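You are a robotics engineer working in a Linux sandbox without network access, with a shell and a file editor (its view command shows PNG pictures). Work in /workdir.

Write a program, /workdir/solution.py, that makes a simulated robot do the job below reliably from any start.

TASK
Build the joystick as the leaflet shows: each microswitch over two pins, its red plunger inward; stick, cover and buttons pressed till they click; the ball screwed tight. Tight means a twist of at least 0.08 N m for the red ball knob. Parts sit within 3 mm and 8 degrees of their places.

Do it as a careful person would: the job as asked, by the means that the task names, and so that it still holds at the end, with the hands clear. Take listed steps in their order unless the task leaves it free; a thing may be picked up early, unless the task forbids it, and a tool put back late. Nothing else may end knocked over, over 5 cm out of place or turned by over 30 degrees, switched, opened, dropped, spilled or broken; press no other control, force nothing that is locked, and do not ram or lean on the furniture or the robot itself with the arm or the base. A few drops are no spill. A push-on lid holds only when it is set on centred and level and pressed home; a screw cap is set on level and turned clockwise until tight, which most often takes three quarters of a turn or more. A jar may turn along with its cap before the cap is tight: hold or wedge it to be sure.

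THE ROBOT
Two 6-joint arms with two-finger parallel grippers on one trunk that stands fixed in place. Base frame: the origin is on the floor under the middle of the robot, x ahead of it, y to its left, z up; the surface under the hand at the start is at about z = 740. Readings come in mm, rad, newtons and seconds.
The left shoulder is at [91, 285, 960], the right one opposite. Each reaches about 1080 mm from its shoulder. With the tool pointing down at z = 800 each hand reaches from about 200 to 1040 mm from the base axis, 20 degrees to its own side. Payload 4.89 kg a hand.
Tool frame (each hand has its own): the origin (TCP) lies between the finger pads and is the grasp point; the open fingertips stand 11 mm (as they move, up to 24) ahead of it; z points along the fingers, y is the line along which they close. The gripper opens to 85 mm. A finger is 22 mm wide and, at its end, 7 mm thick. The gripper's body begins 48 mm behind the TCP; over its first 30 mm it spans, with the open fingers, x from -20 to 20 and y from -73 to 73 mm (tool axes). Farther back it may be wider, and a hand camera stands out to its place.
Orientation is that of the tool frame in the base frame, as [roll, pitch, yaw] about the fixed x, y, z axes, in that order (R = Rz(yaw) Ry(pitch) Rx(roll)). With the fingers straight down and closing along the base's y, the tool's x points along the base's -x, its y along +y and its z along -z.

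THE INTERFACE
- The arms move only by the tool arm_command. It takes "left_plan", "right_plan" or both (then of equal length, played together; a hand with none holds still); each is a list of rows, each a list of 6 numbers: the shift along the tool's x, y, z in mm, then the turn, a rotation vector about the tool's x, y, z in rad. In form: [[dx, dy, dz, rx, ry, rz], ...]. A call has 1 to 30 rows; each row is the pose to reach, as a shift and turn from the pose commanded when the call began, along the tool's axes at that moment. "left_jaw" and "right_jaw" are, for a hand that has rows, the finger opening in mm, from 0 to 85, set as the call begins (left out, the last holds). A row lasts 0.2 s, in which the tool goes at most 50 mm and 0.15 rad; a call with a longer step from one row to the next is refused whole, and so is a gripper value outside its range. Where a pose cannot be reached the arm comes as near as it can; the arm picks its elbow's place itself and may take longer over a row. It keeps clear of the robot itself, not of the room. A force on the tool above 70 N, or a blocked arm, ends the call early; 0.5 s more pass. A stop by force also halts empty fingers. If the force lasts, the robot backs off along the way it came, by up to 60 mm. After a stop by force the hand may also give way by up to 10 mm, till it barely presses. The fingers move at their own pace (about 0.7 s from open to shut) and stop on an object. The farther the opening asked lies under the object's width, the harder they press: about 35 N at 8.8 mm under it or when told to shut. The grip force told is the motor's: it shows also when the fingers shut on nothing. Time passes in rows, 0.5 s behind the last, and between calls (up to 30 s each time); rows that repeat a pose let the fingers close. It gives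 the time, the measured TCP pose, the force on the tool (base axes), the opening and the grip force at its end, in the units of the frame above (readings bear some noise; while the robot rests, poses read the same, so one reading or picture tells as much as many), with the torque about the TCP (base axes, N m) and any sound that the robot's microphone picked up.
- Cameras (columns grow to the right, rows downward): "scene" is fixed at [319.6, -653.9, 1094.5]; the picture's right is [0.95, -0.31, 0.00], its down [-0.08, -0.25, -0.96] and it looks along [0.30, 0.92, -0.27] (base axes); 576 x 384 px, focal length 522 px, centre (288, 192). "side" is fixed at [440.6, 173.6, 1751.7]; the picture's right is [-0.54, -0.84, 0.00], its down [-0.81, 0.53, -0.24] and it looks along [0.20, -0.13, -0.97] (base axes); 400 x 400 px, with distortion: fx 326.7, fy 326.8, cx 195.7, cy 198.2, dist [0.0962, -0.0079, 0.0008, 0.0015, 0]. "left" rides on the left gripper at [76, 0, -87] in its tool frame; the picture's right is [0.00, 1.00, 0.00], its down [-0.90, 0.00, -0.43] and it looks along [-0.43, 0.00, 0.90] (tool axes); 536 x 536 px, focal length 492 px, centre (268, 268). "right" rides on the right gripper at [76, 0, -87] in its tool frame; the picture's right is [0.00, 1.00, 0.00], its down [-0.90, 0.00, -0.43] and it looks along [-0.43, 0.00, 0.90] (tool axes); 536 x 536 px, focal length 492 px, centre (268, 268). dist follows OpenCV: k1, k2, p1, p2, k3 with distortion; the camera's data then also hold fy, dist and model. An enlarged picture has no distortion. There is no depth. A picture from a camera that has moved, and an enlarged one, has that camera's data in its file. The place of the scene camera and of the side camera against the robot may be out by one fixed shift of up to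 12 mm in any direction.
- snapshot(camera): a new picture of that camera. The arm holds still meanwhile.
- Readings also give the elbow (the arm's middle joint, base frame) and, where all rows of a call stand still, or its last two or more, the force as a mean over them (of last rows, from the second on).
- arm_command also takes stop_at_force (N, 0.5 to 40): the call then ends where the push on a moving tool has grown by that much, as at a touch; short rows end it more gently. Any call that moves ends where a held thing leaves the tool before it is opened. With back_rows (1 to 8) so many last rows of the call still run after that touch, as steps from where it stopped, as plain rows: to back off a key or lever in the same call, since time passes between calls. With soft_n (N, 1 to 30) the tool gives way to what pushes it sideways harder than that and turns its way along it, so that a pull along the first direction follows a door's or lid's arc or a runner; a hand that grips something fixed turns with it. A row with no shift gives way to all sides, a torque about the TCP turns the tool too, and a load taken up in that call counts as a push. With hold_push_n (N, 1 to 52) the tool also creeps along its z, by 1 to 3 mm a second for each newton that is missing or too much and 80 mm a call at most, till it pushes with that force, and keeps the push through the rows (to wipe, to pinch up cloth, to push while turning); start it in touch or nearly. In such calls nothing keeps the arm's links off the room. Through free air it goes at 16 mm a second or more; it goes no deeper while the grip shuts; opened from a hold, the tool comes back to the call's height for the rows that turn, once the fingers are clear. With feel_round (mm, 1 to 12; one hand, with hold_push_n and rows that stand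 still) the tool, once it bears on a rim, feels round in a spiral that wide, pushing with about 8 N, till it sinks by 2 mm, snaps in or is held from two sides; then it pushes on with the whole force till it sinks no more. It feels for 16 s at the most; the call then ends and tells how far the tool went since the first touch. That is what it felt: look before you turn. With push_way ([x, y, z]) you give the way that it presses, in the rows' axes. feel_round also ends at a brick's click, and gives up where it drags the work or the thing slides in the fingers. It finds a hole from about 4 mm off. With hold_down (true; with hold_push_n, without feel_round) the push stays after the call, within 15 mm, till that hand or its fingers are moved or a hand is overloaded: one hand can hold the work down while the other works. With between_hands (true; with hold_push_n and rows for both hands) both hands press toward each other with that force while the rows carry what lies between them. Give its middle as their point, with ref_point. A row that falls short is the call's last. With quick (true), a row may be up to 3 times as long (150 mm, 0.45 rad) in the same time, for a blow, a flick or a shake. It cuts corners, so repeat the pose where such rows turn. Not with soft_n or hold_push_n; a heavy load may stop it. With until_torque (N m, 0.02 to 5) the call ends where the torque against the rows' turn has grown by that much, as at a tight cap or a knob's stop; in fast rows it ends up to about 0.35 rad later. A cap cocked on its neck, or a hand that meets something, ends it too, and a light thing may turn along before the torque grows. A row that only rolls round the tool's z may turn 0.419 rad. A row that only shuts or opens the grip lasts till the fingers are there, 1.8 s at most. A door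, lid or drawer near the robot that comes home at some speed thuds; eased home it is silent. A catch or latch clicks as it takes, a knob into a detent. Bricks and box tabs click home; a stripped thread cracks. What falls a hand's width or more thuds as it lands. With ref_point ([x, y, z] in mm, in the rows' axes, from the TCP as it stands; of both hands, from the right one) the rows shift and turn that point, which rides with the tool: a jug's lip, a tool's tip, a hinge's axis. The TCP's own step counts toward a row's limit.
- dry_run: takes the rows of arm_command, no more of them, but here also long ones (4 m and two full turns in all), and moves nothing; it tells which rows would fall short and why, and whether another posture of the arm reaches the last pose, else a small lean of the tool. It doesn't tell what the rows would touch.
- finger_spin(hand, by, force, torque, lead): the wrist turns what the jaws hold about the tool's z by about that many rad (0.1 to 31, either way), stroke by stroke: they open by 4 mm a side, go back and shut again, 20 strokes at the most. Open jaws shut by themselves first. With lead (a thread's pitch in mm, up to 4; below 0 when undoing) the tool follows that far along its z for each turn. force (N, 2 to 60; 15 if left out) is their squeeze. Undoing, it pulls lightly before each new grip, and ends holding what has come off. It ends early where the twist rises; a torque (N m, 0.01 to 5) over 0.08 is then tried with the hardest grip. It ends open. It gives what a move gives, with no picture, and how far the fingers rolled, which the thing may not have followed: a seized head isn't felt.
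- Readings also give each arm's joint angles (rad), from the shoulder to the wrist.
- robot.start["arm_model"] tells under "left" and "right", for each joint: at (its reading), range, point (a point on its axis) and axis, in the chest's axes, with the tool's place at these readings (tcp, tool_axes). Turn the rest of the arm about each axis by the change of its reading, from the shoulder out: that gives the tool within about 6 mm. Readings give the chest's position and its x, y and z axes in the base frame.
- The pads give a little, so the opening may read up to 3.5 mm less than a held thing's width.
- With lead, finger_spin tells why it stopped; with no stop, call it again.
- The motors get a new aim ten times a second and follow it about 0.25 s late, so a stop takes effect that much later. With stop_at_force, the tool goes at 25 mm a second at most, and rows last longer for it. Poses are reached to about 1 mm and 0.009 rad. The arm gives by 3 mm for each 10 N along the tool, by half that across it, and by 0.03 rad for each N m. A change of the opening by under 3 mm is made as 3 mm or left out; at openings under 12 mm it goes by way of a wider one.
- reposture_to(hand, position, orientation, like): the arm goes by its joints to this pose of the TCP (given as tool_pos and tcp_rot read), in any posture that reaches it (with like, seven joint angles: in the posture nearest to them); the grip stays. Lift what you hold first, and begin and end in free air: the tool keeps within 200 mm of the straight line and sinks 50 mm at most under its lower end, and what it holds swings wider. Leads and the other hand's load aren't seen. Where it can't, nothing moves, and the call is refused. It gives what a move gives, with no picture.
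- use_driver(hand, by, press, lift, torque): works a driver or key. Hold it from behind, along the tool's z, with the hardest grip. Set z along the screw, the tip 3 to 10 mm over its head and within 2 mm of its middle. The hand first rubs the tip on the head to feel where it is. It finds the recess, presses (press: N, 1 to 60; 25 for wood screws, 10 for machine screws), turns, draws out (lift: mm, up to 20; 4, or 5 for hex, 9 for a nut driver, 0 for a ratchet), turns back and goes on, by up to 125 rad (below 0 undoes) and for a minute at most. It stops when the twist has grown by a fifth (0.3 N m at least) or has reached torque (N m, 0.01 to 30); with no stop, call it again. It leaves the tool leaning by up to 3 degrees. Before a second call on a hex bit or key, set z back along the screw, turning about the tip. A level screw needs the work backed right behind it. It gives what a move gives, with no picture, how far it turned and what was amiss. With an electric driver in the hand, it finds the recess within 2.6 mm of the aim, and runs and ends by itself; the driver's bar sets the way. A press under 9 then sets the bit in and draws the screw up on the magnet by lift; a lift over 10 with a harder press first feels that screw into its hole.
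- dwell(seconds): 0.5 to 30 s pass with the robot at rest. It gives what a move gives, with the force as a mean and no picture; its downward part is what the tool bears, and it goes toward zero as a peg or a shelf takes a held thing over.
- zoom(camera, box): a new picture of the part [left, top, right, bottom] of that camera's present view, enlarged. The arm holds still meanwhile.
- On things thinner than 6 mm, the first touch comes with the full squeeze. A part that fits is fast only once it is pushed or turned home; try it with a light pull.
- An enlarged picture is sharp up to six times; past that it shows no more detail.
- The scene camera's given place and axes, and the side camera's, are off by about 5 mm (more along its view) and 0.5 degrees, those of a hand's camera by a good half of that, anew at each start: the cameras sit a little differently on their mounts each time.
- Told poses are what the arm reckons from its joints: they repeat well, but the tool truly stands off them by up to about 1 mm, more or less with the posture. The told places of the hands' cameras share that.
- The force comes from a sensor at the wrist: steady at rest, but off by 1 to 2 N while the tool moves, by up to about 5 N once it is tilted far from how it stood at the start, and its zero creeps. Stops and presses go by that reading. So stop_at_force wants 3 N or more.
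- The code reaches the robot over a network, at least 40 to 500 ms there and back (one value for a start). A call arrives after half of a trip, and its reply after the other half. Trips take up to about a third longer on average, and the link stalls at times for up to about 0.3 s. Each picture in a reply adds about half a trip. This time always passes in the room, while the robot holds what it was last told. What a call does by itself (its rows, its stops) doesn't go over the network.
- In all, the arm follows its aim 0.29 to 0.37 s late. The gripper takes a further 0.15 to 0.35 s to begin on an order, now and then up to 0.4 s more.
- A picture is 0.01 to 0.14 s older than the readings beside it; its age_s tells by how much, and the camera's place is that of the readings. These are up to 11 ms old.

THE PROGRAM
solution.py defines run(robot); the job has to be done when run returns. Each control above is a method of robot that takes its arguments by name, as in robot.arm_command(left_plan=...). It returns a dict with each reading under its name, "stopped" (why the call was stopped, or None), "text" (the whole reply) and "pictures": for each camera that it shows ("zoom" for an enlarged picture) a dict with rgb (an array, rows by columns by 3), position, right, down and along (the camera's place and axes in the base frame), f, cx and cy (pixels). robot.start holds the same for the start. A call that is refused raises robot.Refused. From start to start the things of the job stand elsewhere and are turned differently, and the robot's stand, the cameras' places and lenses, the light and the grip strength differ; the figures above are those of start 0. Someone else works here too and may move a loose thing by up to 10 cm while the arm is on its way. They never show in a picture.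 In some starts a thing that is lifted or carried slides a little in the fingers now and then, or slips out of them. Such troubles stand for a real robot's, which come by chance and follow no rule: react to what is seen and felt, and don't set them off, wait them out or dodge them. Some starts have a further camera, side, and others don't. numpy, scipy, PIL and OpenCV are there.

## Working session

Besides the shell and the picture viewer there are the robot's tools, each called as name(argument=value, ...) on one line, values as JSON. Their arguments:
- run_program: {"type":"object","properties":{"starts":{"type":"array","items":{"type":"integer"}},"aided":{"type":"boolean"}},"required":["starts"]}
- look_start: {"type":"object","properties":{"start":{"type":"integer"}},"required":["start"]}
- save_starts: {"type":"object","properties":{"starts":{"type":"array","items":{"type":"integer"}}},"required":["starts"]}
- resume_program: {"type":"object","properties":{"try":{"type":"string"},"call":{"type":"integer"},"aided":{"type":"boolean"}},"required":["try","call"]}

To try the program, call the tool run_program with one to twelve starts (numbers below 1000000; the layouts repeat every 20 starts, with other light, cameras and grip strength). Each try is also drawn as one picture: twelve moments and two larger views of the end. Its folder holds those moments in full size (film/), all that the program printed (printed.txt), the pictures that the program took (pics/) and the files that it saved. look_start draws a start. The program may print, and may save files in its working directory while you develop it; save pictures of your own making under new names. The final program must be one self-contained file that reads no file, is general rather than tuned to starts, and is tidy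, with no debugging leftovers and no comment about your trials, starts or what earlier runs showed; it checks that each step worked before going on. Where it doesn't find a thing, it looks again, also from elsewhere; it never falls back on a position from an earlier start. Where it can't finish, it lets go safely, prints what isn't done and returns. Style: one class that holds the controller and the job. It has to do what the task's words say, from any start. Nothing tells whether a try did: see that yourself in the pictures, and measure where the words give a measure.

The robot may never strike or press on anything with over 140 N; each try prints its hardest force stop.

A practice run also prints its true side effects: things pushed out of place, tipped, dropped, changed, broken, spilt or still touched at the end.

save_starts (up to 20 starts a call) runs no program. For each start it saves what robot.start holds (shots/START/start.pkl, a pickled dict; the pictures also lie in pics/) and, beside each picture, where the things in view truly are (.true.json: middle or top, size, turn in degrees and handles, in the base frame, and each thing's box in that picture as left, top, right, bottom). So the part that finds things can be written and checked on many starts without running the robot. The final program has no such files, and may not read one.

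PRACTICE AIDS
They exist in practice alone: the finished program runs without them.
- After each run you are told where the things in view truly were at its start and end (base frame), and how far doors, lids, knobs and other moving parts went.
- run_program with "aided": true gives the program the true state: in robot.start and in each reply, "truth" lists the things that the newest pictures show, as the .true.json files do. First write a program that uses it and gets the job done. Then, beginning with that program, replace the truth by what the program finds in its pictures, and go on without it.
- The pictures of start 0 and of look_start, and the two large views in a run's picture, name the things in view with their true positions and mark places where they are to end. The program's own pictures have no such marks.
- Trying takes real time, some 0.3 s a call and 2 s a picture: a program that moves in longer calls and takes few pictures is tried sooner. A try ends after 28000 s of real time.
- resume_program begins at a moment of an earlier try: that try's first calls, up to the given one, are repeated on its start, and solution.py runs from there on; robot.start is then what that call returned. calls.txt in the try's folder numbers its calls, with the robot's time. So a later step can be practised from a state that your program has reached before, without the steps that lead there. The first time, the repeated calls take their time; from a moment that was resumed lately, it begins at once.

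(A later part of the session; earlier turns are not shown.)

```bash
cd /workdir; cat src/c_vision.py | head -520
```

```text
# ---------------------------------------------------------------- pictures

def make_view(picture, tool, mount, gap, wood):
    """A hand camera's picture with its place, and with a mask of what the fingers hide."""
    view = SimpleNamespace(rgb=picture["rgb"].astype(np.float32), tool=tool, camera=tool @ mount,
                           f=picture["f"], centre=np.array([picture["cx"], picture["cy"]]) - 0.5,
                           gap=gap, wood=wood, slopes={}, colours=None)
    view.brightness = np.sqrt(cv2.GaussianBlur(view.rgb.mean(2), (0, 0), 4) + 10)
    fingers = hand_boxes(gap)[:6] + [[-1.5, -0.7, 0], [1.5, 0.7, 1.5]]
    view.hidden = silhouette(PICTURE, [project(view, carry(tool, box_corners(box)))
                                       for box in fingers])
    return view


def project(view, points):
    local = (points - view.camera[:3, 3]) @ view.camera[:3, :3]
    return local[..., :2] / np.maximum(local[..., 2:], 1) * view.f + view.centre


def sample(image, pixels, outside=0.0):
    return cv2.remap(image, pixels.astype(np.float32), None, cv2.INTER_LINEAR,
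                     borderMode=cv2.BORDER_CONSTANT, borderValue=outside)


def log_colour(rgb):
    """Brightness, red over green and green over blue, as logarithms."""
    red, green, blue = cv2.split(np.log(cv2.GaussianBlur(rgb.astype(np.float32), (0, 0), 0.7) + 8))
    return green, red - green, green - blue


def wood_colour(rgb):
    """The table top's colour, which serves as the camera's white balance."""
    light, red, yellow = log_colour(rgb)
    wood = (red > 0.03) & (red < 0.55) & (yellow > 0.18) & (yellow < 0.7) & (light > 3.8)
    return np.array([np.median(channel[wood]) for channel in (light, red, yellow)])


def colour_maps(view):
    """For each colour that the shapes name, how well every pixel fits it (0 to 1)."""
    def ramp(values, start, end):
        return np.clip((values - start) / (end - start), 0, 1)

    if view.colours is None:
        light, red, yellow = (c - np.float32(w) for c, w in zip(log_colour(view.rgb), view.wood))
        cool = -(0.16 * red + 0.25 * yellow) / 0.088
        wood = ramp(cool, 0.65, 0.4) * ramp(red, 0.2, 0.1) * ramp(yellow, 0.25, 0.13)
        weight, window = wood * (view.hidden == 0), (2 * round(0.092 * view.f) + 1,) * 2
        total, count = (cv2.blur(cv2.blur(image, window), window)
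                        for image in (light * weight, weight))
        light = light - total / (count + 0.02)
        blue = ramp(cool, 1.45, 1.8) * ramp(light, -0.9, -0.6)
        grey = ramp(cool, 0.4, 0.7) * ramp(red, 0.06, -0.03) * (1 - blue)
        dark, pure = grey * ramp(light, 0.08, -0.12), ramp(red, 0.25, 0.45)
        streaks = cv2.morphologyEx(light, cv2.MORPH_GRADIENT, np.ones((5, 5)))
        view.colours = {
            "table": np.maximum(wood, blue),
            "dark": dark,
            "black": np.maximum(dark, ramp(light, -0.45, -0.7) * (1 - pure)),
            "light": grey * ramp(light, -0.15, 0.05),
            "white": 0.35 + 0.65 * grey * ramp(light, -0.3, -0.05),
            "red": pure,
            "reddish": np.maximum(pure, ramp(red - 0.64 * yellow, 0.08, 0.2)),
            "warm": ramp(cool, 0.6, 0.2) * ramp(light, -0.8, -0.5),
            "steel": ramp(streaks, 0.1, 0.25),
            "yellow": ramp(yellow, 0.1, 0.22) * ramp(red, 0.25, 0.15) * ramp(light, -0.4, -0.1)}
        for image in view.colours.values():
            image[view.hidden > 0] = 0.4
    return view.colours


def search_colours(view, model, centre, reach, floor=TABLE):
    """The best places for a model near centre, by its colours: a list of (score, pose)."""
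    probes = [np.linalg.norm(points, axis=1).max() for _, _, points in model.colours]
    border = int(max(probes) / model.grid) + 2
    half = int(reach / model.grid) + border
    ticks = np.arange(-half, half + 1) * model.grid
    x, y = np.meshgrid(centre[0] + ticks, centre[1] + ticks)
    layers = [np.max([sample(colour_maps(view)[colour],
                             project(view, np.stack([x, y, np.full_like(x, floor + z)], -1)), 0.4)
                      for z in heights], axis=0) for colour, heights, _ in model.colours]

    size = 2 * int(probes[0] / model.grid) + 3
    likely = cv2.dilate(layers[0], np.ones((size, size), np.uint8)) > 0.6
    likely[:border] = likely[-border:] = likely[:, :border] = likely[:, -border:] = False
    count = max(1, int(model.period * model.radius / model.grid / 2))
    scores, yaws, cells = np.zeros(x.size), np.zeros(x.size), np.flatnonzero(likely)
    for yaw in np.arange(count) * model.period / count:
        cell, score = cells, 1.0
        for layer, (_, _, points) in zip(layers, model.colours):
            shifts = np.round(turned(points, yaw) / model.grid).astype(int) @ [1, len(ticks)]
            match = sum(layer.ravel()[cell + shift] for shift in shifts) / len(points)
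            cell, score = cell[match > 0.45], (score * match)[match > 0.45]
        better = score > scores[cell]
        scores[cell[better]], yaws[cell[better]] = score[better], yaw

    found, scores = [], scores ** (1 / len(layers))
    while scores.max() > 0.62 and len(found) < 8:
        best = scores.argmax()
        at = x.flat[best], y.flat[best]
        found.append((scores[best], frame(*at, floor, yaws[best])))
        scores[np.hypot(x - at[0], y - at[1]).ravel() <= 0.9 * model.radius] = 0
    return found


def outline(model, eye):
    """A model's edge samples for a camera at eye, with the contours of its round bodies."""
    edges = model.edges
    facing = ((eye[:2] - edges[:, :2]) * edges[:, [4, 3]] * [1, -1]).sum(1)
    shown = (edges[:, 7] * facing >= 0) | (eye[2] < edges[:, 2])
    shown &= (edges[:, 7] != BELOW) | (eye[2] < 0.6 * np.linalg.norm(eye))
    rows = [edges[shown, :7]]
    for x, y, radius, bottom, top, contrast in model.drums:
        distance = np.hypot(eye[0] - x, eye[1] - y)
        if distance > max(2 * radius, 0.15 * abs(eye[2] - top)):
            levels = np.linspace(bottom, top, int((top - bottom) / 2.5) + 1)
            for side in (-1, 1):
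                turn = np.arctan2(eye[1] - y, eye[0] - x) + side * np.arccos(radius / distance)
                flank = x + radius * np.cos(turn), y + radius * np.sin(turn)
                rows.append([[*flank, z, 0, 0, side, contrast] for z in levels])
    if model.ball:
        height, radius = model.ball
        sight = eye - [0, 0, height]
        ratio = radius / np.linalg.norm(sight)
        axes = Rotation.align_vectors([sight], [[0, 0, 1]])[0]
        ring = rim(radius * np.sqrt(1 - ratio ** 2), radius * ratio, REDDER, count=64)
        rows.append(np.c_[axes.apply(ring[:, :3]) + [0, 0, height], axes.apply(ring[:, 3:6]),
                          ring[:, 6]])
    return np.vstack(rows)


def shadowed(points, eye, planes):
    """Which points a convex solid, given by its planes, hides from the eye."""
    start = points @ planes[:, :3].T + planes[:, 3] + 0.25
    change = (eye - points) @ planes[:, :3].T
    crossing = -start / np.where(np.abs(change) < 1e-9, 1e-9, change)
    enter = np.where(change <= -1e-9, crossing, 0).max(1, initial=0)
    leave = np.where(change > -1e-9, crossing, 1).min(1, initial=1)
    return enter < leave


def visible_edges(view, parts, others=(), held=False, plain=False):
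    """Points, directions and contrasts of what a view shows of parts, each a (model, pose)."""
    eye = view.camera[:3, 3]
    rows = []
    for model, pose in parts:
        local = outline(model, carry(inverse(pose), eye))
        rows.append(np.c_[carry(pose, local[:, :3]), local[:, 3:6] @ pose[:3, :3].T, local[:, 6]])
    rows = np.vstack(rows)
    pixels = project(view, rows[:, :3])
    shown = (np.abs(pixels - PICTURE / 2) < PICTURE / 2 - 4).all(1)
    free = sample(view.hidden, pixels[None])[0] == 0
    if held:
        in_tool = carry(inverse(view.tool), rows[:, :3])
        free |= np.abs(in_tool[:, 1]) < view.gap / 2 - 0.7
    rows = rows[shown & free]
    for model, pose in [*parts, *others]:
        for solid in model.solids:
            rows = rows[~shadowed(rows[:, :3], eye, solid.planes @ inverse(pose))]
    return rows[:, :3], rows[:, 3:6], CONTRASTS[rows[:, 6].astype(int)] * (not (held or plain))


def outward(view, points, directions):
    """The pixels of edge points and the normals there that point out of the part."""
    pixels = project(view, points)
    tangent = project(view, points + 0.1 * directions) - pixels
    tangent /= np.linalg.norm(tangent, axis=-1, keepdims=True) + 1e-9
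    return pixels, tangent[..., ::-1] * [-1, 1]


def edge_strength(view, blur, pixels, normals, contrasts):
    """The height of the colour step across pixels, in the sense that contrasts asks for."""
    if blur not in view.slopes:
        smooth = cv2.GaussianBlur(view.rgb, (0, 0), blur)
        view.slopes[blur] = [cv2.Sobel(smooth, -1, *order, scale=np.hypot(blur, 0.8) / 3.2)
                             for order in ((1, 0), (0, 1))]
    normals = normals.astype(np.float32)
    step = sum(sample(slope, pixels) * normals[..., [axis]]
               for axis, slope in enumerate(view.slopes[blur]))
    return np.where(contrasts.any(-1), np.maximum(0, -(step * contrasts).sum(-1)),
                    np.sqrt((step ** 2).mean(-1)))


def edge_match(view, motions, points, directions, contrasts, blur):
    """For each motion of some edges, how plainly the view shows them there (0 to 1)."""
    few = slice(None, None, len(points) // 150 + 1)
    pixels, normals = outward(view, carry(motions, points[few]),
                              directions[few] @ motions[:, :3, :3].transpose(0, 2, 1))
    strength = edge_strength(view, blur, pixels, normals, contrasts[few])
    strength /= sample(view.brightness, pixels, 10.0)
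    return (strength / (strength + 2)).mean(1)


def edge_offsets(view, pixels, normals, contrasts, reach):
    """How far along its normal each expected edge is truly seen; NaN where it is not."""
    ticks = np.arange(-round(2 * reach) - 1, round(2 * reach) + 2) / 2
    line = pixels[:, None] + ticks[:, None] * normals[:, None]
    strength = np.mean([edge_strength(view, 0.8, line + shift * normals[:, None, ::-1] * [1, -1],
                                      normals[:, None], contrasts[:, None])
                        for shift in (-1.2, 0, 1.2)], axis=0)
    strength /= sample(view.brightness, pixels[:, None], 10.0)
    before, middle, after = strength[:, :-2], strength[:, 1:-1], strength[:, 2:]
    peaks = (middle >= before) & (middle > after) & (middle > 0.55)
    rank = peaks * middle / (middle + 2) * np.exp(-(ticks[1:-1] / reach) ** 2)
    best = np.arange(len(pixels)), rank.argmax(1)
    bend = np.minimum(before[best] - 2 * middle[best] + after[best], -1e-6)
    offsets = ticks[1:-1][best[1]] + np.clip((before[best] - after[best]) / bend, -1, 1) / 4
    return np.where(peaks[best], offsets, np.nan)


def fit_edges(view, parts, pivot, spread, others=(), held=False, plain=False):
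    """Moves parts as one body onto their edges in the view.

    spread holds the likely error of each shift and turn about the frame pivot. Returns the
    motion, and the share of the expected edges that the view then bears out.
    """
    def motion(steps):
        return pivot @ from_steps(steps) @ inverse(pivot)

    def edges_at(steps):
        moved = [(model, motion(steps) @ pose) for model, pose in parts]
        return visible_edges(view, moved, others, held, plain)

    spread = np.asarray(spread, float) + 1e-6
    steps = np.zeros(6)
    points, directions, contrasts = edges_at(steps)
    if len(points) < 20:
        return np.eye(4), 0.0
    scale = view.f / np.linalg.norm(points.mean(0) - view.camera[:3, 3])
    lever = np.linalg.norm(points - pivot[:3, 3], axis=1).mean()
    doubt = scale * max(spread[:3].max(), lever * spread[3:].max())

    # Random trials, drawn ever closer round the best ones, bring the edges within reach.
    random = np.random.default_rng(0)
    trials = np.r_[[steps], random.normal(size=(1200, 6)) * spread]
    for width in (0.3, 0.15, 0.07, 0.04):
        blur = float(np.clip(round(width * doubt / 2), 1, 5))
        score = edge_match(view, motion(trials), points, directions, contrasts, blur)
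        score -= 0.002 * ((trials / spread) ** 2).sum(1)
        best = trials[np.argsort(-score)[:12]]
        trials = np.r_[best, np.repeat(best, 30, 0) + random.normal(size=(360, 6)) * spread * width]
    steps = best[0]

    tolerance = max(1.0, 0.2 * scale)
    for reach in tolerance * np.array([3.5, 3, 2.5, 2, 2, 1.5, 1.5]):
        points, directions, contrasts = edges_at(steps)
        if len(points) < 20:
            return np.eye(4), 0.0
        pixels, normals = outward(view, points, directions)
        offsets = edge_offsets(view, pixels, normals, contrasts, reach)
        back = carry(inverse(motion(steps)), points)
        slopes = np.array([((project(view, carry(motion(steps + 1e-2 * d), back)) - pixels)
                            * normals).sum(1) * 1e2 for d in np.diag(spread)]).T
        weight = np.nan_to_num(1 / (1 + (3 * offsets / reach) ** 2)) * 7 / np.sqrt(len(points))
        weight /= 0.3 * tolerance
        change = np.linalg.lstsq(np.r_[slopes * weight[:, None], np.eye(6)],
                                 np.r_[np.nan_to_num(offsets) * weight, -steps / spread],
                                 rcond=None)[0]
        steps = steps + change * spread
    return motion(steps), float(np.mean(np.abs(offsets) < tolerance))


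def fit_standing(view, kind, pose, shift=2.0, turn=0.06, others=()):
    """The pose of an upright part that is expected near pose, and the edges' support for it."""
    model = SHAPES[kind]
    spread = [shift, shift, 0.5, 0, 0, turn if model.period else 0]
    motion, support = fit_edges(view, [(model, pose)], pose, spread, others)
    return motion @ pose, support


def best_fit(fits):
    return max(fits, key=lambda fit: fit[1])


def spot_things(view, kinds, centre, reach):
    """Upright things of these kinds that the view shows near centre."""
    things = []
    for kind in kinds:
        # Colours hardly tell how the stick is turned, or which way round the cover stands.
        turn = 0.4 if kind == "stick" else 0.08
        yaws = HALVES if kind == "cover" else [0]
        for score, pose in search_colours(view, SHAPES[kind], centre, reach):
            support = 0.7
            if kind != "pack":
                pose, support = best_fit(fit_standing(view, kind, pose @ frame(yaw=yaw), 2.0, turn)
                                         for yaw in yaws)
            things.append(SimpleNamespace(kind=kind, pose=pose, quality=score * support))
    return things


def covers(thing, other):
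    """Whether the middle of other lies on the ground that thing takes up."""
    middle = carry(inverse(thing.pose), other.pose[:3, 3])
    return (np.abs(middle[:2]) < SHAPES[thing.kind].extent + 5).all()


def best_things(sightings, counts, least):
    """The surest sightings that do not overlap, at most counts[kind] of each kind."""
    things = []
    for new in sorted(sightings, key=lambda thing: -thing.quality):
        room = sum(thing.kind == new.kind for thing in things) < counts[new.kind]
        clash = any(covers(thing, new) or covers(new, thing) for thing in things)
        if room and not clash and new.quality > least:
            things.append(new)
    return things


# ---------------------------------------------------------------- parts that lie anyhow

def covered(view, parts):
    """A mask of what these parts, each a (model, pose), take up in the view."""
    mask = silhouette(PICTURE, [project(view, carry(pose, solid.corners))
                                for model, pose in parts for solid in model.solids])
    return cv2.dilate(mask, np.ones((3, 3))) > 0


def usual_ground(view, known):
    """For each pixel, how surely it shows the table or one of the known parts."""
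    return np.maximum(colour_maps(view)["table"], covered(view, known))


def ground_round(view, part, known):
    """How much of a band round a part is usual ground; round a printed picture it is none."""
    distance = cv2.distanceTransform(np.uint8(~covered(view, [part])), cv2.DIST_L2, 3)
    band = (distance > 5) & (distance < 30) & (view.hidden == 0)
    return usual_ground(view, known)[band].sum() / (band.sum() + 1)


def evidence(view, kind, known):
    """For each pixel, how far it speaks for (above 0) or against a stray part of this kind."""
    tint, colours = SHAPES[kind].tint, colour_maps(view)
    weight, usual = np.ones_like(colours["table"]), colours["table"].copy()
    for model, pose in known:
        mask = covered(view, [(model, pose)])
        weight[mask] = 0 if model.tint == tint else 0.25 if kind in SHINY else 1
        usual[mask] = colours[model.tint][mask]
    match = colours[tint]
    if kind in SHINY:
        match = np.maximum(1 - usual, colours["steel"]) + SHINY[kind]
    return (match - 0.5) * weight * (view.hidden == 0)


def silhouette(size, clouds):
    """A mask of the convex hulls of these clouds of pixels."""
    mask = np.zeros((size, size), np.uint8)
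    for pixels in clouds:
        hull = cv2.convexHull((16 * pixels.clip(-2e4, 2e4)).astype(np.int32))
        cv2.fillConvexPoly(mask, hull, 1, shift=4)
    return mask


def colour_score(view, layer, model, poses):
    """For each pose, how much of the evidence in layer the model's silhouette takes in."""
    scale = len(layer) / PICTURE
    clouds = [(project(view, carry(poses, s.corners)) + 0.5) * scale - 0.5 for s in model.solids]
    masks = (silhouette(len(layer), pixels) for pixels in zip(*clouds))
    gain = np.array([cv2.mean(layer, mask)[0] * cv2.countNonZero(mask) for mask in masks])
    distance = np.linalg.norm((poses @ model.middle)[:, :3, 3] - view.camera[:3, 3], axis=1)
    return gain / (0.5 * model.area * (scale * view.f / distance) ** 2)


def detail_score(view, model, poses, blur, known):
    """For poses close to the first one, how well the view shows the model's edges and marks."""
    points, directions, contrasts = visible_edges(view, [(model, poses[0])], known, plain=True)
    score = np.zeros(len(poses))
    if len(points):
        shown = edge_match(view, poses @ inverse(poses[0]), points, directions, contrasts, blur)
        score += (shown - 0.15) * len(points) / len(outline(model, np.array([50, 0, 200])))
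    for colour, marks in model.marks:
        score += 0.1 * sample(colour_maps(view)[colour], project(view, carry(poses, marks))).sum(1)
    return score


def spot_strays(view, kind, known, places):
    """The likeliest of a grid of places to hold a stray part of this kind: (score, place)."""
    model, spacing = SHAPES[kind], places[0, 1, 0] - places[0, 0, 0]
    size = np.sqrt(model.area) / spacing
    places = places + [0, 0, min(model.height / 2, model.radius)]
    pixels = project(view, places)
    blob = cv2.GaussianBlur(sample(evidence(view, kind, known), pixels), (0, 0), 0.3 * size)
    usual = sample(usual_ground(view, known), pixels, 0.4)
    # Round a part its colour ends, and there is mostly the table or something known.
    ring = circle(1.6 * max(model.radius, model.height / 2) / spacing + 0.3 * size).astype(int)
    alike = np.sort([np.roll(blob, shift, (0, 1)) for shift in ring], 0)[-3:].mean(0)
    usual = np.mean([np.roll(usual, shift, (0, 1)) for shift in ring], 0)
    score = blob - alike.clip(-0.15) - (0.6 - usual).clip(0) - 0.07
    peaks = (score > 0.05) & (blob == cv2.dilate(blob, np.ones((round(size),) * 2)))
    return list(zip(score[peaks], places[peaks]))


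def fit_stray(views, kind, place, known, thorough):
    """The pose of a part that lies anyhow near a place, from several views.

    A crowd of random poses is improved and thinned out, by their colours and details.
    """
    model, middle = SHAPES[kind], SHAPES[kind].middle
    random = np.random.default_rng(0)
    layers = [cv2.resize(evidence(view, kind, known), None, fx=0.25, fy=0.25,
                         interpolation=cv2.INTER_AREA) for view in views]
    known = [(other, pose) for other, pose in known
             if apart(pose, frame(*place)) < other.radius + model.radius + 50]
    flat = kind in ("plate", "cover")
    turn = min(0.35, 9 / max(model.radius, model.height / 2))

    def score(poses, blur):
        skin = carry(poses, model.skin[::len(model.skin) // 60 + 1])
        total = -0.04 * np.maximum(overlap(skin, [] if flat else known) - 1, 0)
        total -= 0.02 * np.maximum(hovering(skin, known) - 4, 0)
        for view, layer in zip(views, layers):
            total += colour_score(view, layer, model, poses) / len(views) / (1 + thorough)
            if blur:
                total += detail_score(view, model, poses, blur, known) / len(views)
        return total

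    def improve(pose, widths, details):
        for width in widths:
            steps = random.normal(size=(24, 6)) * width * [5, 5, 5, turn, turn, turn]
            steps *= (random.random((24, 6)) < 0.6) * (np.arange(24) > 0)[:, None]
            trials = pose @ middle @ from_steps(steps) @ inverse(middle)
            scores = score(trials, details * float(np.clip(round(8 * width), 1, 5)))
            pose = trials[scores.argmax()]
        return scores.max(), pose

    def thin_out(poses, widths, keep, details=True):
        results = sorted((improve(pose, widths, details) for pose in poses), key=lambda r: -r[0])
        return np.array([pose for _, pose in results[:keep]])

    def scatter(spots, keep):
        angles = random.uniform(-1, 1, (len(spots), 3)) * ([0.3, 0.3, np.pi] if flat else np.pi)
        turns = Rotation.from_euler("xyz", angles).as_rotvec()
        poses = from_steps(np.c_[spots, turns]) @ inverse(middle)
        return poses[np.argsort(-score(poses, 0))[:keep]]

    spots = [*place[:2], TABLE] + random.uniform([-40, -40, 3], [40, 40, 85], (100, 200, 3))
    weight = sum(sample(cv2.blur(layer, (7, 7)), project(view, spots) / 4)
                 for view, layer in zip(views, layers))
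    spots = spots.reshape(-1, 3)[np.argsort(-weight.ravel())]
    if thorough:
        poses = thin_out(scatter(spots[:3000].repeat(5, 0), 300), (1, 0.7, 0.5), 100)
        poses = thin_out(poses, (0.7, 0.5, 0.4, 0.3), 30)
    else:
        poses = thin_out(scatter(spots[:800].repeat(4, 0), 40), (1, 0.8, 0.6, 0.5, 0.4), 10, False)
        poses = thin_out(poses, (0.5, 0.3, 0.3, 0.2), 6, False)
    spots = (poses @ middle)[:3, :3, 3].repeat(600, 0)
    poses = thin_out([*poses, *scatter(spots, 24)], (0.6, 0.4, 0.3, 0.3), 8)
    poses = thin_out(poses, (0.4, 0.3, 0.2, 0.2), 2)
    # Turned over, a part may cast much the same silhouettes.
    flips = from_steps(np.c_[np.zeros((4, 3)), np.pi * np.eye(4, 3)])[2 * flat:]
    poses = np.vstack(poses[:, None] @ middle @ flips @ inverse(middle))
    poses = thin_out(poses, (0.5, 0.3, 0.2, 0.2, 0.15, 0.1), 3)
    return thin_out(poses, (0.2, 0.15, 0.1, 0.1, 0.07, 0.05, 0.04), 1)[0]


def identify(views, kind, place, known, seats):
    """How a part lies near a place, upright, in one of seats or anyhow, and the views' support."""
    def judged(pose):
        parts, spread = [(SHAPES[kind], pose)], [0.5, 0.5, 0.5, 0.02, 0.02, 0.02]
        if (hovering(carry(pose, SHAPES[kind].skin)[None], known)[0] > 6
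                or np.median([ground_round(view, *parts, known) for view in views]) < 0.35):
            return pose, 0.0
        return pose, np.mean([fit_edges(view, parts, pose, spread, known, plain=True)[1]
                              for view in views])

    fit = judged(fit_stray(views, kind, place, known, False))
    if fit[1] < 0.7:
        guesses = [fit_standing(view, kind, seat, 1.5, 0.02, known)[0]
                   for view in views for seat in seats if apart(seat, frame(*place)) < 60]
        guesses += [thing.pose for view in views for thing in spot_things(view, [kind], place, 45)]
        fit = best_fit([fit, *(guess for guess in map(judged, guesses) if guess[1] > 0.7)])
    if fit[1] < 0.7:
        fit = best_fit([fit, judged(fit_stray(views, kind, place, known, True))])
    return fit
```

```bash
cd /workdir; cat src/d_job.py; sed -n 1,330p src/e_class.py
```

```text
# ---------------------------------------------------------------- the job's figures

def part(width, tip, seats, lead_in, x=0.0, y=0.0, turns=ROUND, clicks=False):
    """How a kind of part is held and built in.

    The fingers close over width round the point (x, y), their tips at the height tip, turned
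    by one of turns. seats are its places on the base. It may first touch lead_in above its seat.
    """
    grips = [frame(x, y, tip + fingertip(width), turn) @ FINGERS_DOWN for turn in turns]
    return SimpleNamespace(width=width, tip=tip, grips=grips, seats=seats, lead_in=lead_in,
                           clicks=clicks)


def clasps(width, z, turns=ROUND / 2, x=0.0, y=0.0, roll=0.0):
    """Lines along which the fingers may close on a part: the width, and a frame whose y it is."""
    return [(width, frame(x, y, z, turn, roll=roll)) for turn in turns]


def rest(tilt, rank, slack, turns=ROUND):
    """A way for a part to lie, tilted by so many degrees; the lower its rank, the better.

    The part settles that way if it is let go up to slack degrees off it.
    """
    ups = np.array([frame(yaw=turn, pitch=np.radians(tilt))[:3, 2] for turn in turns])
    return ups, rank, np.radians(slack)


KIT = {
    "switch": part(18.4, 1.8, [frame(yaw=yaw) @ frame(-6, -21, DECK) for yaw in QUARTERS], 8,
                   x=6.0, y=1.2, turns=HALVES),
    "stick": part(10.0, 40.0, [frame(z=13.5)], 7.5, clicks=True),
    "plate": part(40.0, 2.0, [frame(z=31.3)], 11.7, turns=HALVES),
    "cover": part(44.0, 38.5, [frame(z=11.5)], 10, turns=QUARTERS, clicks=True),
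    "button": part(27.6, 20.0, [frame(*at, 29.5) for at in FIRE], 18, clicks=True),
    "washer": part(18.0, 3.5, [frame(z=59.5)], 20),
    "ball": part(34.0, 8.5, [frame(z=79)], 10.5),
}
CLASPS = {
    "switch": (clasps(16, 5.2, [0], -8) + clasps(16, 3.2, [0], -8) + clasps(18.4, 5.2, [0], 6, 1.2)
               + clasps(35, 5.2, [np.pi / 2], -3.5) + clasps(10.3, 5.2, [0], -7, roll=np.pi / 2)
               + clasps(10.3, 5.2, [0], 7, roll=np.pi / 2)),
    "stick": clasps(10, 34) + clasps(10, 50) + clasps(20, 14, QUARTERS[:2]),
    "plate": clasps(40, 4, [0], -32) + clasps(40, 4, [0]) + clasps(40, 4, [0], 32),
    "cover": clasps(44, 42),
    "button": clasps(22.8, 7) + clasps(27.6, 21.5) + clasps(29, 14.5, [0], roll=np.pi / 2),
    "washer": clasps(18, 7) + clasps(38, 1),
    "ball": clasps(34, 18.5) + clasps(34, 18.5, ROUND, roll=0.6),
}
RESTS = {
    "switch": [rest(0, 0, 35), rest(90, 1, 18, [np.pi / 2]), rest(90, 1, 10, [np.pi]),
               rest(180, 2, 35)],
    "stick": [rest(0, 0, 4), rest(97, 1, 30)],
    "plate": [rest(0, 0, 25)],
    "cover": [rest(0, 0, 20)],
    "button": [rest(0, 0, 20), rest(81, 1, 25), rest(180, 2, 15)],
    "washer": [rest(0, 0, 78), rest(180, 2, 25)],
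    "ball": [rest(0, 0, 15), rest(65, 1, 15), rest(90, 1.3, 20), rest(140, 2, 40)],
}
# Where the tool aims beside the measured place of a seat, try by try.
TRIES = [(0, 0), (0, 0), (1, 0), (-1, 0), (0, 1), (0, -1)]
HOPELESS = 200
BYSTANDERS = Counter(["base", "holder", "pack"])
# Where the left camera surveys the table (x, y, distance); the right one mirrors it.
SURVEY = [(620, 200, 520), (470, 130, 400), (740, 130, 400), (480, 330, 400), (740, 330, 400)]
TRAVEL = TABLE + 130
TIGHT = 0.2
PARKED = (450, 480, 1000)
WRIST = (0, 0, -260)


def hand_for(place):
    return "left" if place[1] > 0 else "right"


def mid_yaw(hand, pose):
    """The tool's heading at this place when the wrist is in the middle of its range."""
    wrist = carry(pose, WRIST)
    ahead, inward = wrist[0] - 60, 420 - SIDE[hand] * wrist[1]
    offset = np.arcsin(min(1.0, 133.5 / np.hypot(ahead, inward)))
    return -SIDE[hand] * (np.arctan2(inward, ahead) - offset)


def wrist_turn(hand, pose):
    return wrap(heading(pose) - mid_yaw(hand, pose))


def wrist_cost(hand, pose):
    turn = abs(wrist_turn(hand, pose))
    return turn ** 2 + 100 * (turn > 2.9)


def reach_cost(hand, pose):
    """How awkward a pose is for a hand: by its wrist, its reach and where its camera stands."""
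    x, y, _ = carry(pose, WRIST)
    stretch = np.hypot(x - 60, y - 420 * SIDE[hand])
    return (wrist_cost(hand, pose) + 0.3 * heading(pose) ** 2 + max(0, stretch - 780) / 10
            + max(0, 300 - stretch) / 10 + max(0, -SIDE[hand] * y) / 20)


def leg(start, goal, turn, step):
    """Poses on the straight way to goal, on which the tool turns so far about the vertical."""
    shift = goal[:3, 3] - start[:3, 3]
    tilt = to_steps(inverse(start) @ frame(yaw=-turn) @ goal) * [0, 0, 0, 1, 1, 1]
    count = int(max(np.linalg.norm(shift) / step, (abs(turn) + np.linalg.norm(tilt)) / 0.14)) + 1
    poses = []
    for share in np.arange(1, count + 1) / count:
        pose = frame(yaw=turn * share) @ start @ from_steps(tilt * share)
        pose[:3, 3] = start[:3, 3] + shift * share
        poses.append(pose)
    return poses


def path(hand, start, goal, step):
    """Poses on the way to goal, turning the way round that the wrist allows."""
    turn = (wrist_turn(hand, goal) + mid_yaw(hand, goal)
            - wrist_turn(hand, start) - mid_yaw(hand, start))
    if abs(turn) < 0.3 or min(lean(start), lean(goal)) > np.pi - 0.4:
        return leg(start, goal, turn, step)
    # The tool swings round with its fingers down, as it might else meet its own arm.
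    first, last = (frame(*pose[:3, 3], heading(pose)) @ FINGERS_DOWN for pose in (start, goal))
    return leg(start, first, 0, step) + leg(first, last, turn, step) + leg(last, goal, 0, step)


def at_height(pose, z):
    return raised(pose, z - pose[2, 3])


def like_seats(kind, seat):
    """The turns of a seat that are all the same for this kind of part."""
    period = SHAPES[kind].period or np.pi / 12
    return [seat @ frame(yaw=yaw) for yaw in np.arange(0, 2 * np.pi - 1e-6, period)]


def stands(thing):
    """Whether a loose part stands upright on the table."""
    middle = SHAPES[thing.kind].middle
    return (lean(thing.pose) < (0.8 if thing.kind == "ball" else 0.1)
            and abs((thing.pose @ middle - middle)[2, 3] - TABLE) < 3)


def grip_rooms(kind, pose, points):
    """For each grip on an upright part, how far the open hand keeps from a cloud of points."""
    return [clearance(hand_boxes(KIT[kind].width + 12), pose @ grip, points)
            for grip in KIT[kind].grips]


def depth_in_hand(kind, hold, gap):
    """How far the hand has to draw back until its fingers are clear of a part."""
    return fingertip(gap) - carry(hold, SHAPES[kind].skin)[:, 2].min()


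def plan_release(kind, holds, gap):
    """How best to set down a part, for each of its poses in the hand.

    Returns the costs, the tool's pitches and the TCP's heights over the table.
    """
    pitches = np.radians(np.arange(-30, 73, 2))
    ups = np.c_[np.sin(pitches), 0 * pitches, -np.cos(pitches)]
    part_low = (carry(holds, SHAPES[kind].hull) @ ups.T).min(1)
    hand_low = (box_corners(*hand_boxes(gap)) @ ups.T).min(0) - 2
    drop = np.maximum(0, part_low - hand_low)
    costs = []
    for directions, rank, slack in RESTS[kind]:
        fall = np.arccos((ups @ holds[:, :3, :3] @ directions.T).max(2).clip(-1, 1)) / slack
        costs.append(30 * rank + 4 * fall ** 2 + HOPELESS * ((fall > 1) | (drop > 20 * slack)))
    cost = np.min(costs, axis=0) + 0.5 * drop + pitches ** 2
    best = np.arange(len(holds)), cost.argmin(1)
    return cost[best], pitches[best[1]], -np.minimum(part_low, hand_low)[best]


def rank_grips(thing, others):
    """Grips on a part that lies anyhow, as (cost, width, grip); the best for righting it first."""
    ways = np.array([frame(pitch=pitch) @ frame(aside, 0, depth, flip) for flip in HALVES
                     for pitch in np.radians(np.arange(0, 360, 5))
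                     for aside in (-7, 0, 7) for depth in (2.5, 5, 9)])
    shallow = np.tile([0.2 * abs(aside) + 0.3 * (9 - depth)
                       for aside in (-7, 0, 7) for depth in (2.5, 5, 9)], len(ways) // 9)
    ranked = []
    for width, clasp in CLASPS[thing.kind]:
        grips = clasp @ ways @ frame(z=-fingertip(width))
        tools = thing.pose @ grips
        tilt = np.arccos(np.clip(-tools[:, 2, 2], -1, 1))
        fit = np.flatnonzero((tilt < 0.8) & (np.abs(tools[:, 2, 1]) < 0.7))
        shut, opened = (box_corners(*hand_boxes(width + more)) + [0, 0, 1.5] for more in (1, 6))
        fit = fit[overlap(carry(tools[fit], np.r_[shut, opened]), others) == 0]
        fit = fit[overlap(carry(tools[fit], opened), [(SHAPES[thing.kind], thing.pose)]) == 0]
        if len(fit):
            cost = plan_release(thing.kind, inverse(grips[fit]), width)[0] + shallow[fit]
            cost += 3 * tilt[fit] ** 2 + 10 * tools[fit, 2, 1] ** 2
            ranked += [(c, width, grip) for c, grip in zip(cost, grips[fit]) if c < HOPELESS]
    return sorted(ranked, key=lambda option: option[0])


class JoystickBuilder:
    """Drives both arms and builds the joystick. A step that goes wrong raises RuntimeError."""

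    def __init__(self, robot):
        self.robot = robot
        self.reading = dict(robot.start)
        self.aim = {hand: self.tool(hand) for hand in SIDE}
        self.mount, self.wood = {}, {}
        for hand in SIDE:
            picture = robot.start["pictures"][hand]
            camera = np.eye(4)
            camera[:3] = np.array([picture[k] for k in ("right", "down", "along", "position")]).T
            self.mount[hand] = inverse(self.tool(hand)) @ from_steps(to_steps(camera))
        self.hand = "right"
        self.base = None
        self.loose = []
        self.built = []
        self.held = None
        self.ground = None
        self.far_end = None
        self.upset_at = None
        self.searched = []
        self.fastened = False

    # ------------------------------------------------------------ moving

    def call(self, control, **arguments):
        reply = getattr(self.robot, control)(**arguments)
        self.reading.update(reply)
        self.fastened |= any(f"heard: {sound}" in reply["text"] for sound in ("snap", "click"))
        return reply

    def tool(self, hand=None):
        hand = hand or self.hand
        return frame(*self.reading[hand + "_tool_pos"], *self.reading[hand + "_tcp_rot"][::-1])

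    def gap(self):
        return self.reading[self.hand + "_finger_gap"]

    def force(self, hand=None):
        return np.array(self.reading[(hand or self.hand) + "_wrist_force"])

    def follow(self, paths, jaw=None, **options):
        """Leads each hand in paths through its poses. Returns whether they got to the end."""
        count = max(len(poses) for poses in paths.values())
        for first in range(0, count, 30):
            rows, ends = range(first, min(count, first + 30)), {}
            for hand, poses in paths.items():
                poses = [poses[min(row, len(poses) - 1)] for row in rows]
                options[hand + "_plan"] = [to_steps(inverse(self.aim[hand]) @ pose).tolist()
                                           for pose in poses]
                if jaw is not None:
                    options[hand + "_jaw"] = float(np.clip(jaw, 0, 85))
                ends[hand] = poses[-1]
            stopped = self.call("arm_command", **options)["stopped"]
            errors = {hand: np.linalg.norm((self.tool(hand) - end)[:3, 3])
                      for hand, end in ends.items()}
            for hand, error in errors.items():
                off = stopped or error > 2.5 + 0.6 * np.linalg.norm(self.force(hand))
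                self.aim[hand] = self.tool(hand) if off else ends[hand]
            if stopped or max(errors.values()) > 8:
                return False
        return True

    def move(self, goal, step=40.0, rest=0, **options):
        poses = path(self.hand, self.aim[self.hand], goal, step)
        return self.follow({self.hand: poses + [goal] * rest}, **options)

    def set_jaw(self, opening):
        self.follow({self.hand: [self.aim[self.hand]]}, jaw=opening)

    def rise(self, z=TRAVEL, **options):
        if self.aim[self.hand][2, 3] < z - 1:
            self.move(at_height(self.aim[self.hand], z), **options)

    def travel(self, goal, **options):
        """Moves through free air: up to the goal's height first, if that is higher."""
        self.rise(min(goal[2, 3], TRAVEL))
        if not self.move(goal, rest=2, **options):
            raise self.upset("the arm was stopped on its way")

    def use(self, hand):
        """Makes this the working hand, and parks the other one."""
        self.rise()
        self.hand = other = "left" if hand == "right" else "right"
        parked = frame(*(np.array(PARKED) * [1, SIDE[other], 1])) @ FINGERS_DOWN
        if apart(self.aim[other], parked) > 20:
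            self.travel(parked)
        self.hand = hand

    def line_up(self, goal, tolerance):
        """Moves level until the readings show the tool right over goal."""
        aim = self.aim[self.hand]
        offset = to_steps(inverse(aim) @ at_height(goal, aim[2, 3]))
        if np.linalg.norm(offset[:3]) > 1.5 or np.linalg.norm(offset[3:]) > 0.004:
            self.move(at_height(goal, aim[2, 3]), 20, rest=1)
        for _ in range(3):
            error = (goal - self.tool())[:3, 3] * [1, 1, 0]
            if np.linalg.norm(error) < tolerance:
                break
            self.move(frame(*error * 0.8) @ self.aim[self.hand], rest=1)

    def lower(self, z, step=2.0, force=6.0):
        """Goes straight down to the height z, or until it touches. Returns what is left."""
        start = self.aim[self.hand]
        if not self.move(at_height(start, z), step, stop_at_force=force):
            self.aim[self.hand] = at_height(start, self.tool()[2, 3])
        return self.tool()[2, 3] - z

    # ------------------------------------------------------------ looking

    def look(self, around=None, size=0.0):
        """A view from the working hand; enlarged to size mm round a point, if one is given."""
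        hand = self.hand
        if around is None:
            picture = self.call("snapshot", camera=hand)["pictures"][hand]
            self.wood.setdefault(hand, wood_colour(picture["rgb"]))
        else:
            whole = self.robot.start["pictures"][hand]
            point = carry(inverse(self.tool() @ self.mount[hand]), around)
            half = np.clip(whole["f"] * size / 2 / point[2], 45, PICTURE / 2)
            middle = np.clip(point[:2] / point[2] * whole["f"] + PICTURE / 2, half, PICTURE - half)
            box = [int(round(v)) for v in (*(middle - half), *(middle + half))]
            picture = self.call("zoom", camera=hand, box=box)["pictures"]["zoom"]
        return make_view(picture, self.tool(), self.mount[hand], self.gap(), self.wood[hand])

    def assembly(self, base=None):
        base = self.base if base is None else base
        return [(SHAPES[kind], base @ seat) for kind, seat in [("base", np.eye(4)), *self.built]]

    def known(self, but=None):
        """All that stands on the table, each as a (model, pose)."""
        return self.assembly() + [(SHAPES[t.kind], t.pose) for t in self.loose if t is not but]

    def obstacles(self, but=None):
        return np.vstack([carry(pose, model.skin) for model, pose in self.known(but)])

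    def free_seats(self, kind):
        taken = [seat for built, seat in self.built if built == kind]
        return [seat for seat in KIT[kind].seats if all(apart(seat, used) > 5 for used in taken)]

    def missing(self, things):
        """The parts that are neither built in nor among these things."""
        wanted = Counter({kind: len(self.free_seats(kind)) for kind in KIT})
        return wanted - Counter(thing.kind for thing in things)

    def spot_base(self, view, centre, reach):
        """Sightings of the base with all that is built onto it."""
        top, seat = next((step for step in self.built if step[0] == "cover"), ("base", np.eye(4)))
        found = search_colours(view, SHAPES[top], centre, reach, TABLE + seat[2, 3])
        guesses = [pose @ inverse(seat) for _, pose in found]
        sightings = []
        for guess in guesses + [self.base] * (self.base is not None):
            motion, support = fit_edges(view, self.assembly(guess), guess, [2, 2, 0.5, 0, 0, 0.08])
            if support > 0.45:
                pose = at_height(motion @ guess, TABLE)
                sightings.append(SimpleNamespace(kind="base", pose=pose, quality=1 + support))
        return sightings

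    def unmoved(self, thing):
        """Whether a thing that looks upright is known to have stood just there."""
        return any(old.kind == thing.kind and apart(old.pose, thing.pose) < 6 and stands(old)
                   for old in self.loose)

    def survey(self, wary):
        """Finds the base and the upright things, from more places as long as some are missing.

        If wary, it leaves out parts that have moved, as they may only seem to be upright.
        Returns the views, and all sightings.
        """
        counts = self.missing([]) + BYSTANDERS
        kinds = [kind for kind in counts if kind != "base"]
        self.rise()
        sightings, views = [], []
        for x, y, distance in SURVEY:
            paths = {}
            for hand in SIDE:
                pose = frame(pitch=0.26) @ FINGERS_DOWN
                eye = carry(pose @ self.mount[hand], [0, 0, distance])
                pose = frame(*([x, SIDE[hand] * y, TABLE] - eye)) @ pose
                paths[hand] = path(hand, self.aim[hand], pose, 40) + [pose] * 2
            self.follow(paths, jaw=85)
            for self.hand in SIDE:
                views.append(self.look())
                area = (x, SIDE[self.hand] * y), 0.6 * distance
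                sightings += self.spot_base(views[-1], *area)
                sightings += spot_things(views[-1], kinds, *area)
                views[-1].slopes.clear()
            trusted = [thing for thing in sightings
                       if not wary or thing.kind in BYSTANDERS or self.unmoved(thing)]
            things = best_things(trusted, counts, 0.5)
            if not self.missing(things) and any(thing.kind == "base" for thing in things):
                break
        else:
            if self.base is not None:
                trusted.append(SimpleNamespace(kind="base", pose=self.base, quality=1.0))
            things = best_things(trusted, counts, 0.35)
        bases = [thing.pose for thing in things if thing.kind == "base"]
        if not bases:
            raise RuntimeError("the base is not to be seen")
        self.base = bases[0]
        self.loose = [thing for thing in things if thing.kind != "base"]
        if self.ground is None:
            self.ground = cv2.convexHull(np.float32([thing.pose[:2, 3] for thing in things]))
            self.far_end = max(self.base[0, 3] + 180, self.ground[..., 0].max() + 30)
        return views, sightings

    def locate_base(self, view, spread=2.0, others=()):
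        """Brings the place of the base up to date from a view. Returns whether it was seen."""
        motion, support = fit_edges(view, self.assembly(), self.base,
                                    [spread, spread, 0.4, 0, 0, spread / 70], others)
        if support > 0.5:
            self.base = motion @ self.base
        return support > 0.5

    def look_round(self, place, size, offset):
        """Enlarged views of a place from three sides."""
        over = frame(min(place[0], self.far_end - 20), place[1], TABLE + 150)
        self.rise()
        for turn in (-1.5, 0.0, 1.5):
            yaw = mid_yaw(self.hand, over) + turn
            self.move(over @ frame(yaw=yaw) @ FINGERS_DOWN @ frame(offset), rest=2, jaw=85)
            yield self.look(place, size)

    def calibrate(self, hand):
        """Finds how the camera sits on the hand, from views of the base at three headings."""
        self.use(hand)
        tools, seen = [], []
        for view in self.look_round(carry(self.base, [0, 0, DECK]), 200, -15):
            motion, _ = fit_edges(view, self.assembly(), self.base, [4, 4, 4, 0, 0, 0.02])
            pose = motion @ self.base
            motion, support = fit_edges(view, [(SHAPES["base"], pose)], pose,
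                                        [1, 1, 2, 0.01, 0.01, 0.01])
            if support < 0.6:
                raise RuntimeError("the base is not where it was")
            tools.append(view.tool)
            seen.append(inverse(view.camera) @ motion @ pose)

        def solution(steps):
            base = self.base @ frame(steps[6], steps[7], 0, steps[8])
            return self.mount[hand] @ from_steps(steps[:6]), at_height(base, TABLE)

        def errors(steps):
            mount, base = solution(steps)
            misfits = [to_steps(inverse(base) @ tool @ mount @ pose)
                       for tool, pose in zip(tools, seen)]
            return np.r_[(np.array(misfits) / [.25, .25, .35, .003, .003, .0015]).ravel(),
                         steps[:6] / [3, 3, 7, .005, .005, .005]]

        fit = least_squares(errors, np.zeros(9))
        if np.abs(fit.fun).max() > 4:
            raise RuntimeError("the views of the base do not agree")
        self.mount[hand], self.base = solution(fit.x)

    def examine(self, kind, place):
        """Whether a part of this kind lies near a place, in whatever way; if so, notes how."""
        model = SHAPES[kind]
        seats = [self.base @ seat for seat in self.free_seats(kind)]
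        self.use(hand_for(place))
        for _ in range(2):
            views = list(self.look_round(place, max(2 * model.radius, model.height) + 70, 40))
            pose, support = identify(views, kind, place, self.known(), seats)
            if support < 0.3 or apart(pose @ model.middle, frame(*place)) < 30:
                break
            place = (pose @ model.middle)[:3, 3]
        if support < 0.52:
            return False
        thing = SimpleNamespace(kind=kind, pose=pose)
        if stands(thing):
            thing.pose = frame(*(pose @ model.middle)[:2, 3], TABLE, heading(pose))
        elif self.fastened or not (KIT[kind].clicks or kind == "ball"):
            for seat in (same for free in self.free_seats(kind) for same in like_seats(kind, free)):
                error = to_steps(inverse(self.base @ seat) @ pose)
                if np.linalg.norm(error[:3]) < 3 and np.linalg.norm(error[3:]) < 0.15:
                    self.built.append((kind, seat))
                    return True
        self.loose.append(thing)
        return True

    def doubt(self, place):
        """What speaks against a stray part at this place."""
        spot = SimpleNamespace(pose=frame(*place))
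        way = 0 if self.upset_at is None else np.linalg.norm((place - self.upset_at)[:2])
        return (min(0.2, way / 1000) + 0.1 * (place[0] > self.far_end)
                + 0.2 * any(covers(thing, spot) for thing in self.loose)
                + 0.12 * sum(apart(spot.pose, old) < 28 for old in self.searched))

    def find_strays(self, views, sightings):
        """Examines the places where a survey showed a missing part, or just its colour."""
        x, y = np.meshgrid(np.arange(280, self.far_end + 90, 2.0), np.arange(-600, 600, 2.0))
        places = np.stack([x, y, np.full_like(x, TABLE)], -1)
        on_base = (np.abs(carry(inverse(self.base), places)[..., :2]) < [70, 60]).all(-1)
        places[on_base, 2] += DECK if self.free_seats("cover") else 47.5
        for kind in self.missing(self.loose):
            spots = [] if self.upset_at is None else [(0.15, self.upset_at)]
            spots += [(0.5 * thing.quality, (thing.pose @ SHAPES[kind].middle)[:3, 3])
                      for thing in sightings
                      if thing.kind == kind and not any(covers(t, thing) for t in self.loose)]
            for view in views:
                spots += spot_strays(view, kind, self.known(), places)
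            tried = []
            for _, place in sorted(spots, key=lambda spot: self.doubt(spot[1]) - spot[0]):
                fresh = all(apart(frame(*place), old) > 28 for old in tried)
                if fresh and len(tried) < 4 and self.missing(self.loose)[kind]:
                    tried.append(frame(*place))
                    if not self.examine(kind, place):
                        self.searched.append(tried[-1])

    # ------------------------------------------------------------ picking up, putting down

    def upset(self, what):
        """The error for a mishap at the hand, after which parts may lie anyhow."""
        self.upset_at = np.r_[self.tool()[:2, 3], TABLE + 20]
        return RuntimeError(what)

    def forget(self, thing):
        self.loose = [other for other in self.loose if other is not thing]

    def choose_seat(self, hand, kind, grip):
        """The free seat that suits the wrist best for a part held this way: (cost, seat)."""
        options = []
        for free in self.free_seats(kind):
            for seat in like_seats(kind, free):
                options.append((wrist_cost(hand, self.base @ seat @ grip), seat))
        return min(options, key=lambda option: option[0])

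    def plan_pick(self, thing):
        """The hand and grip for an upright part that leave most room and need least turning."""
```

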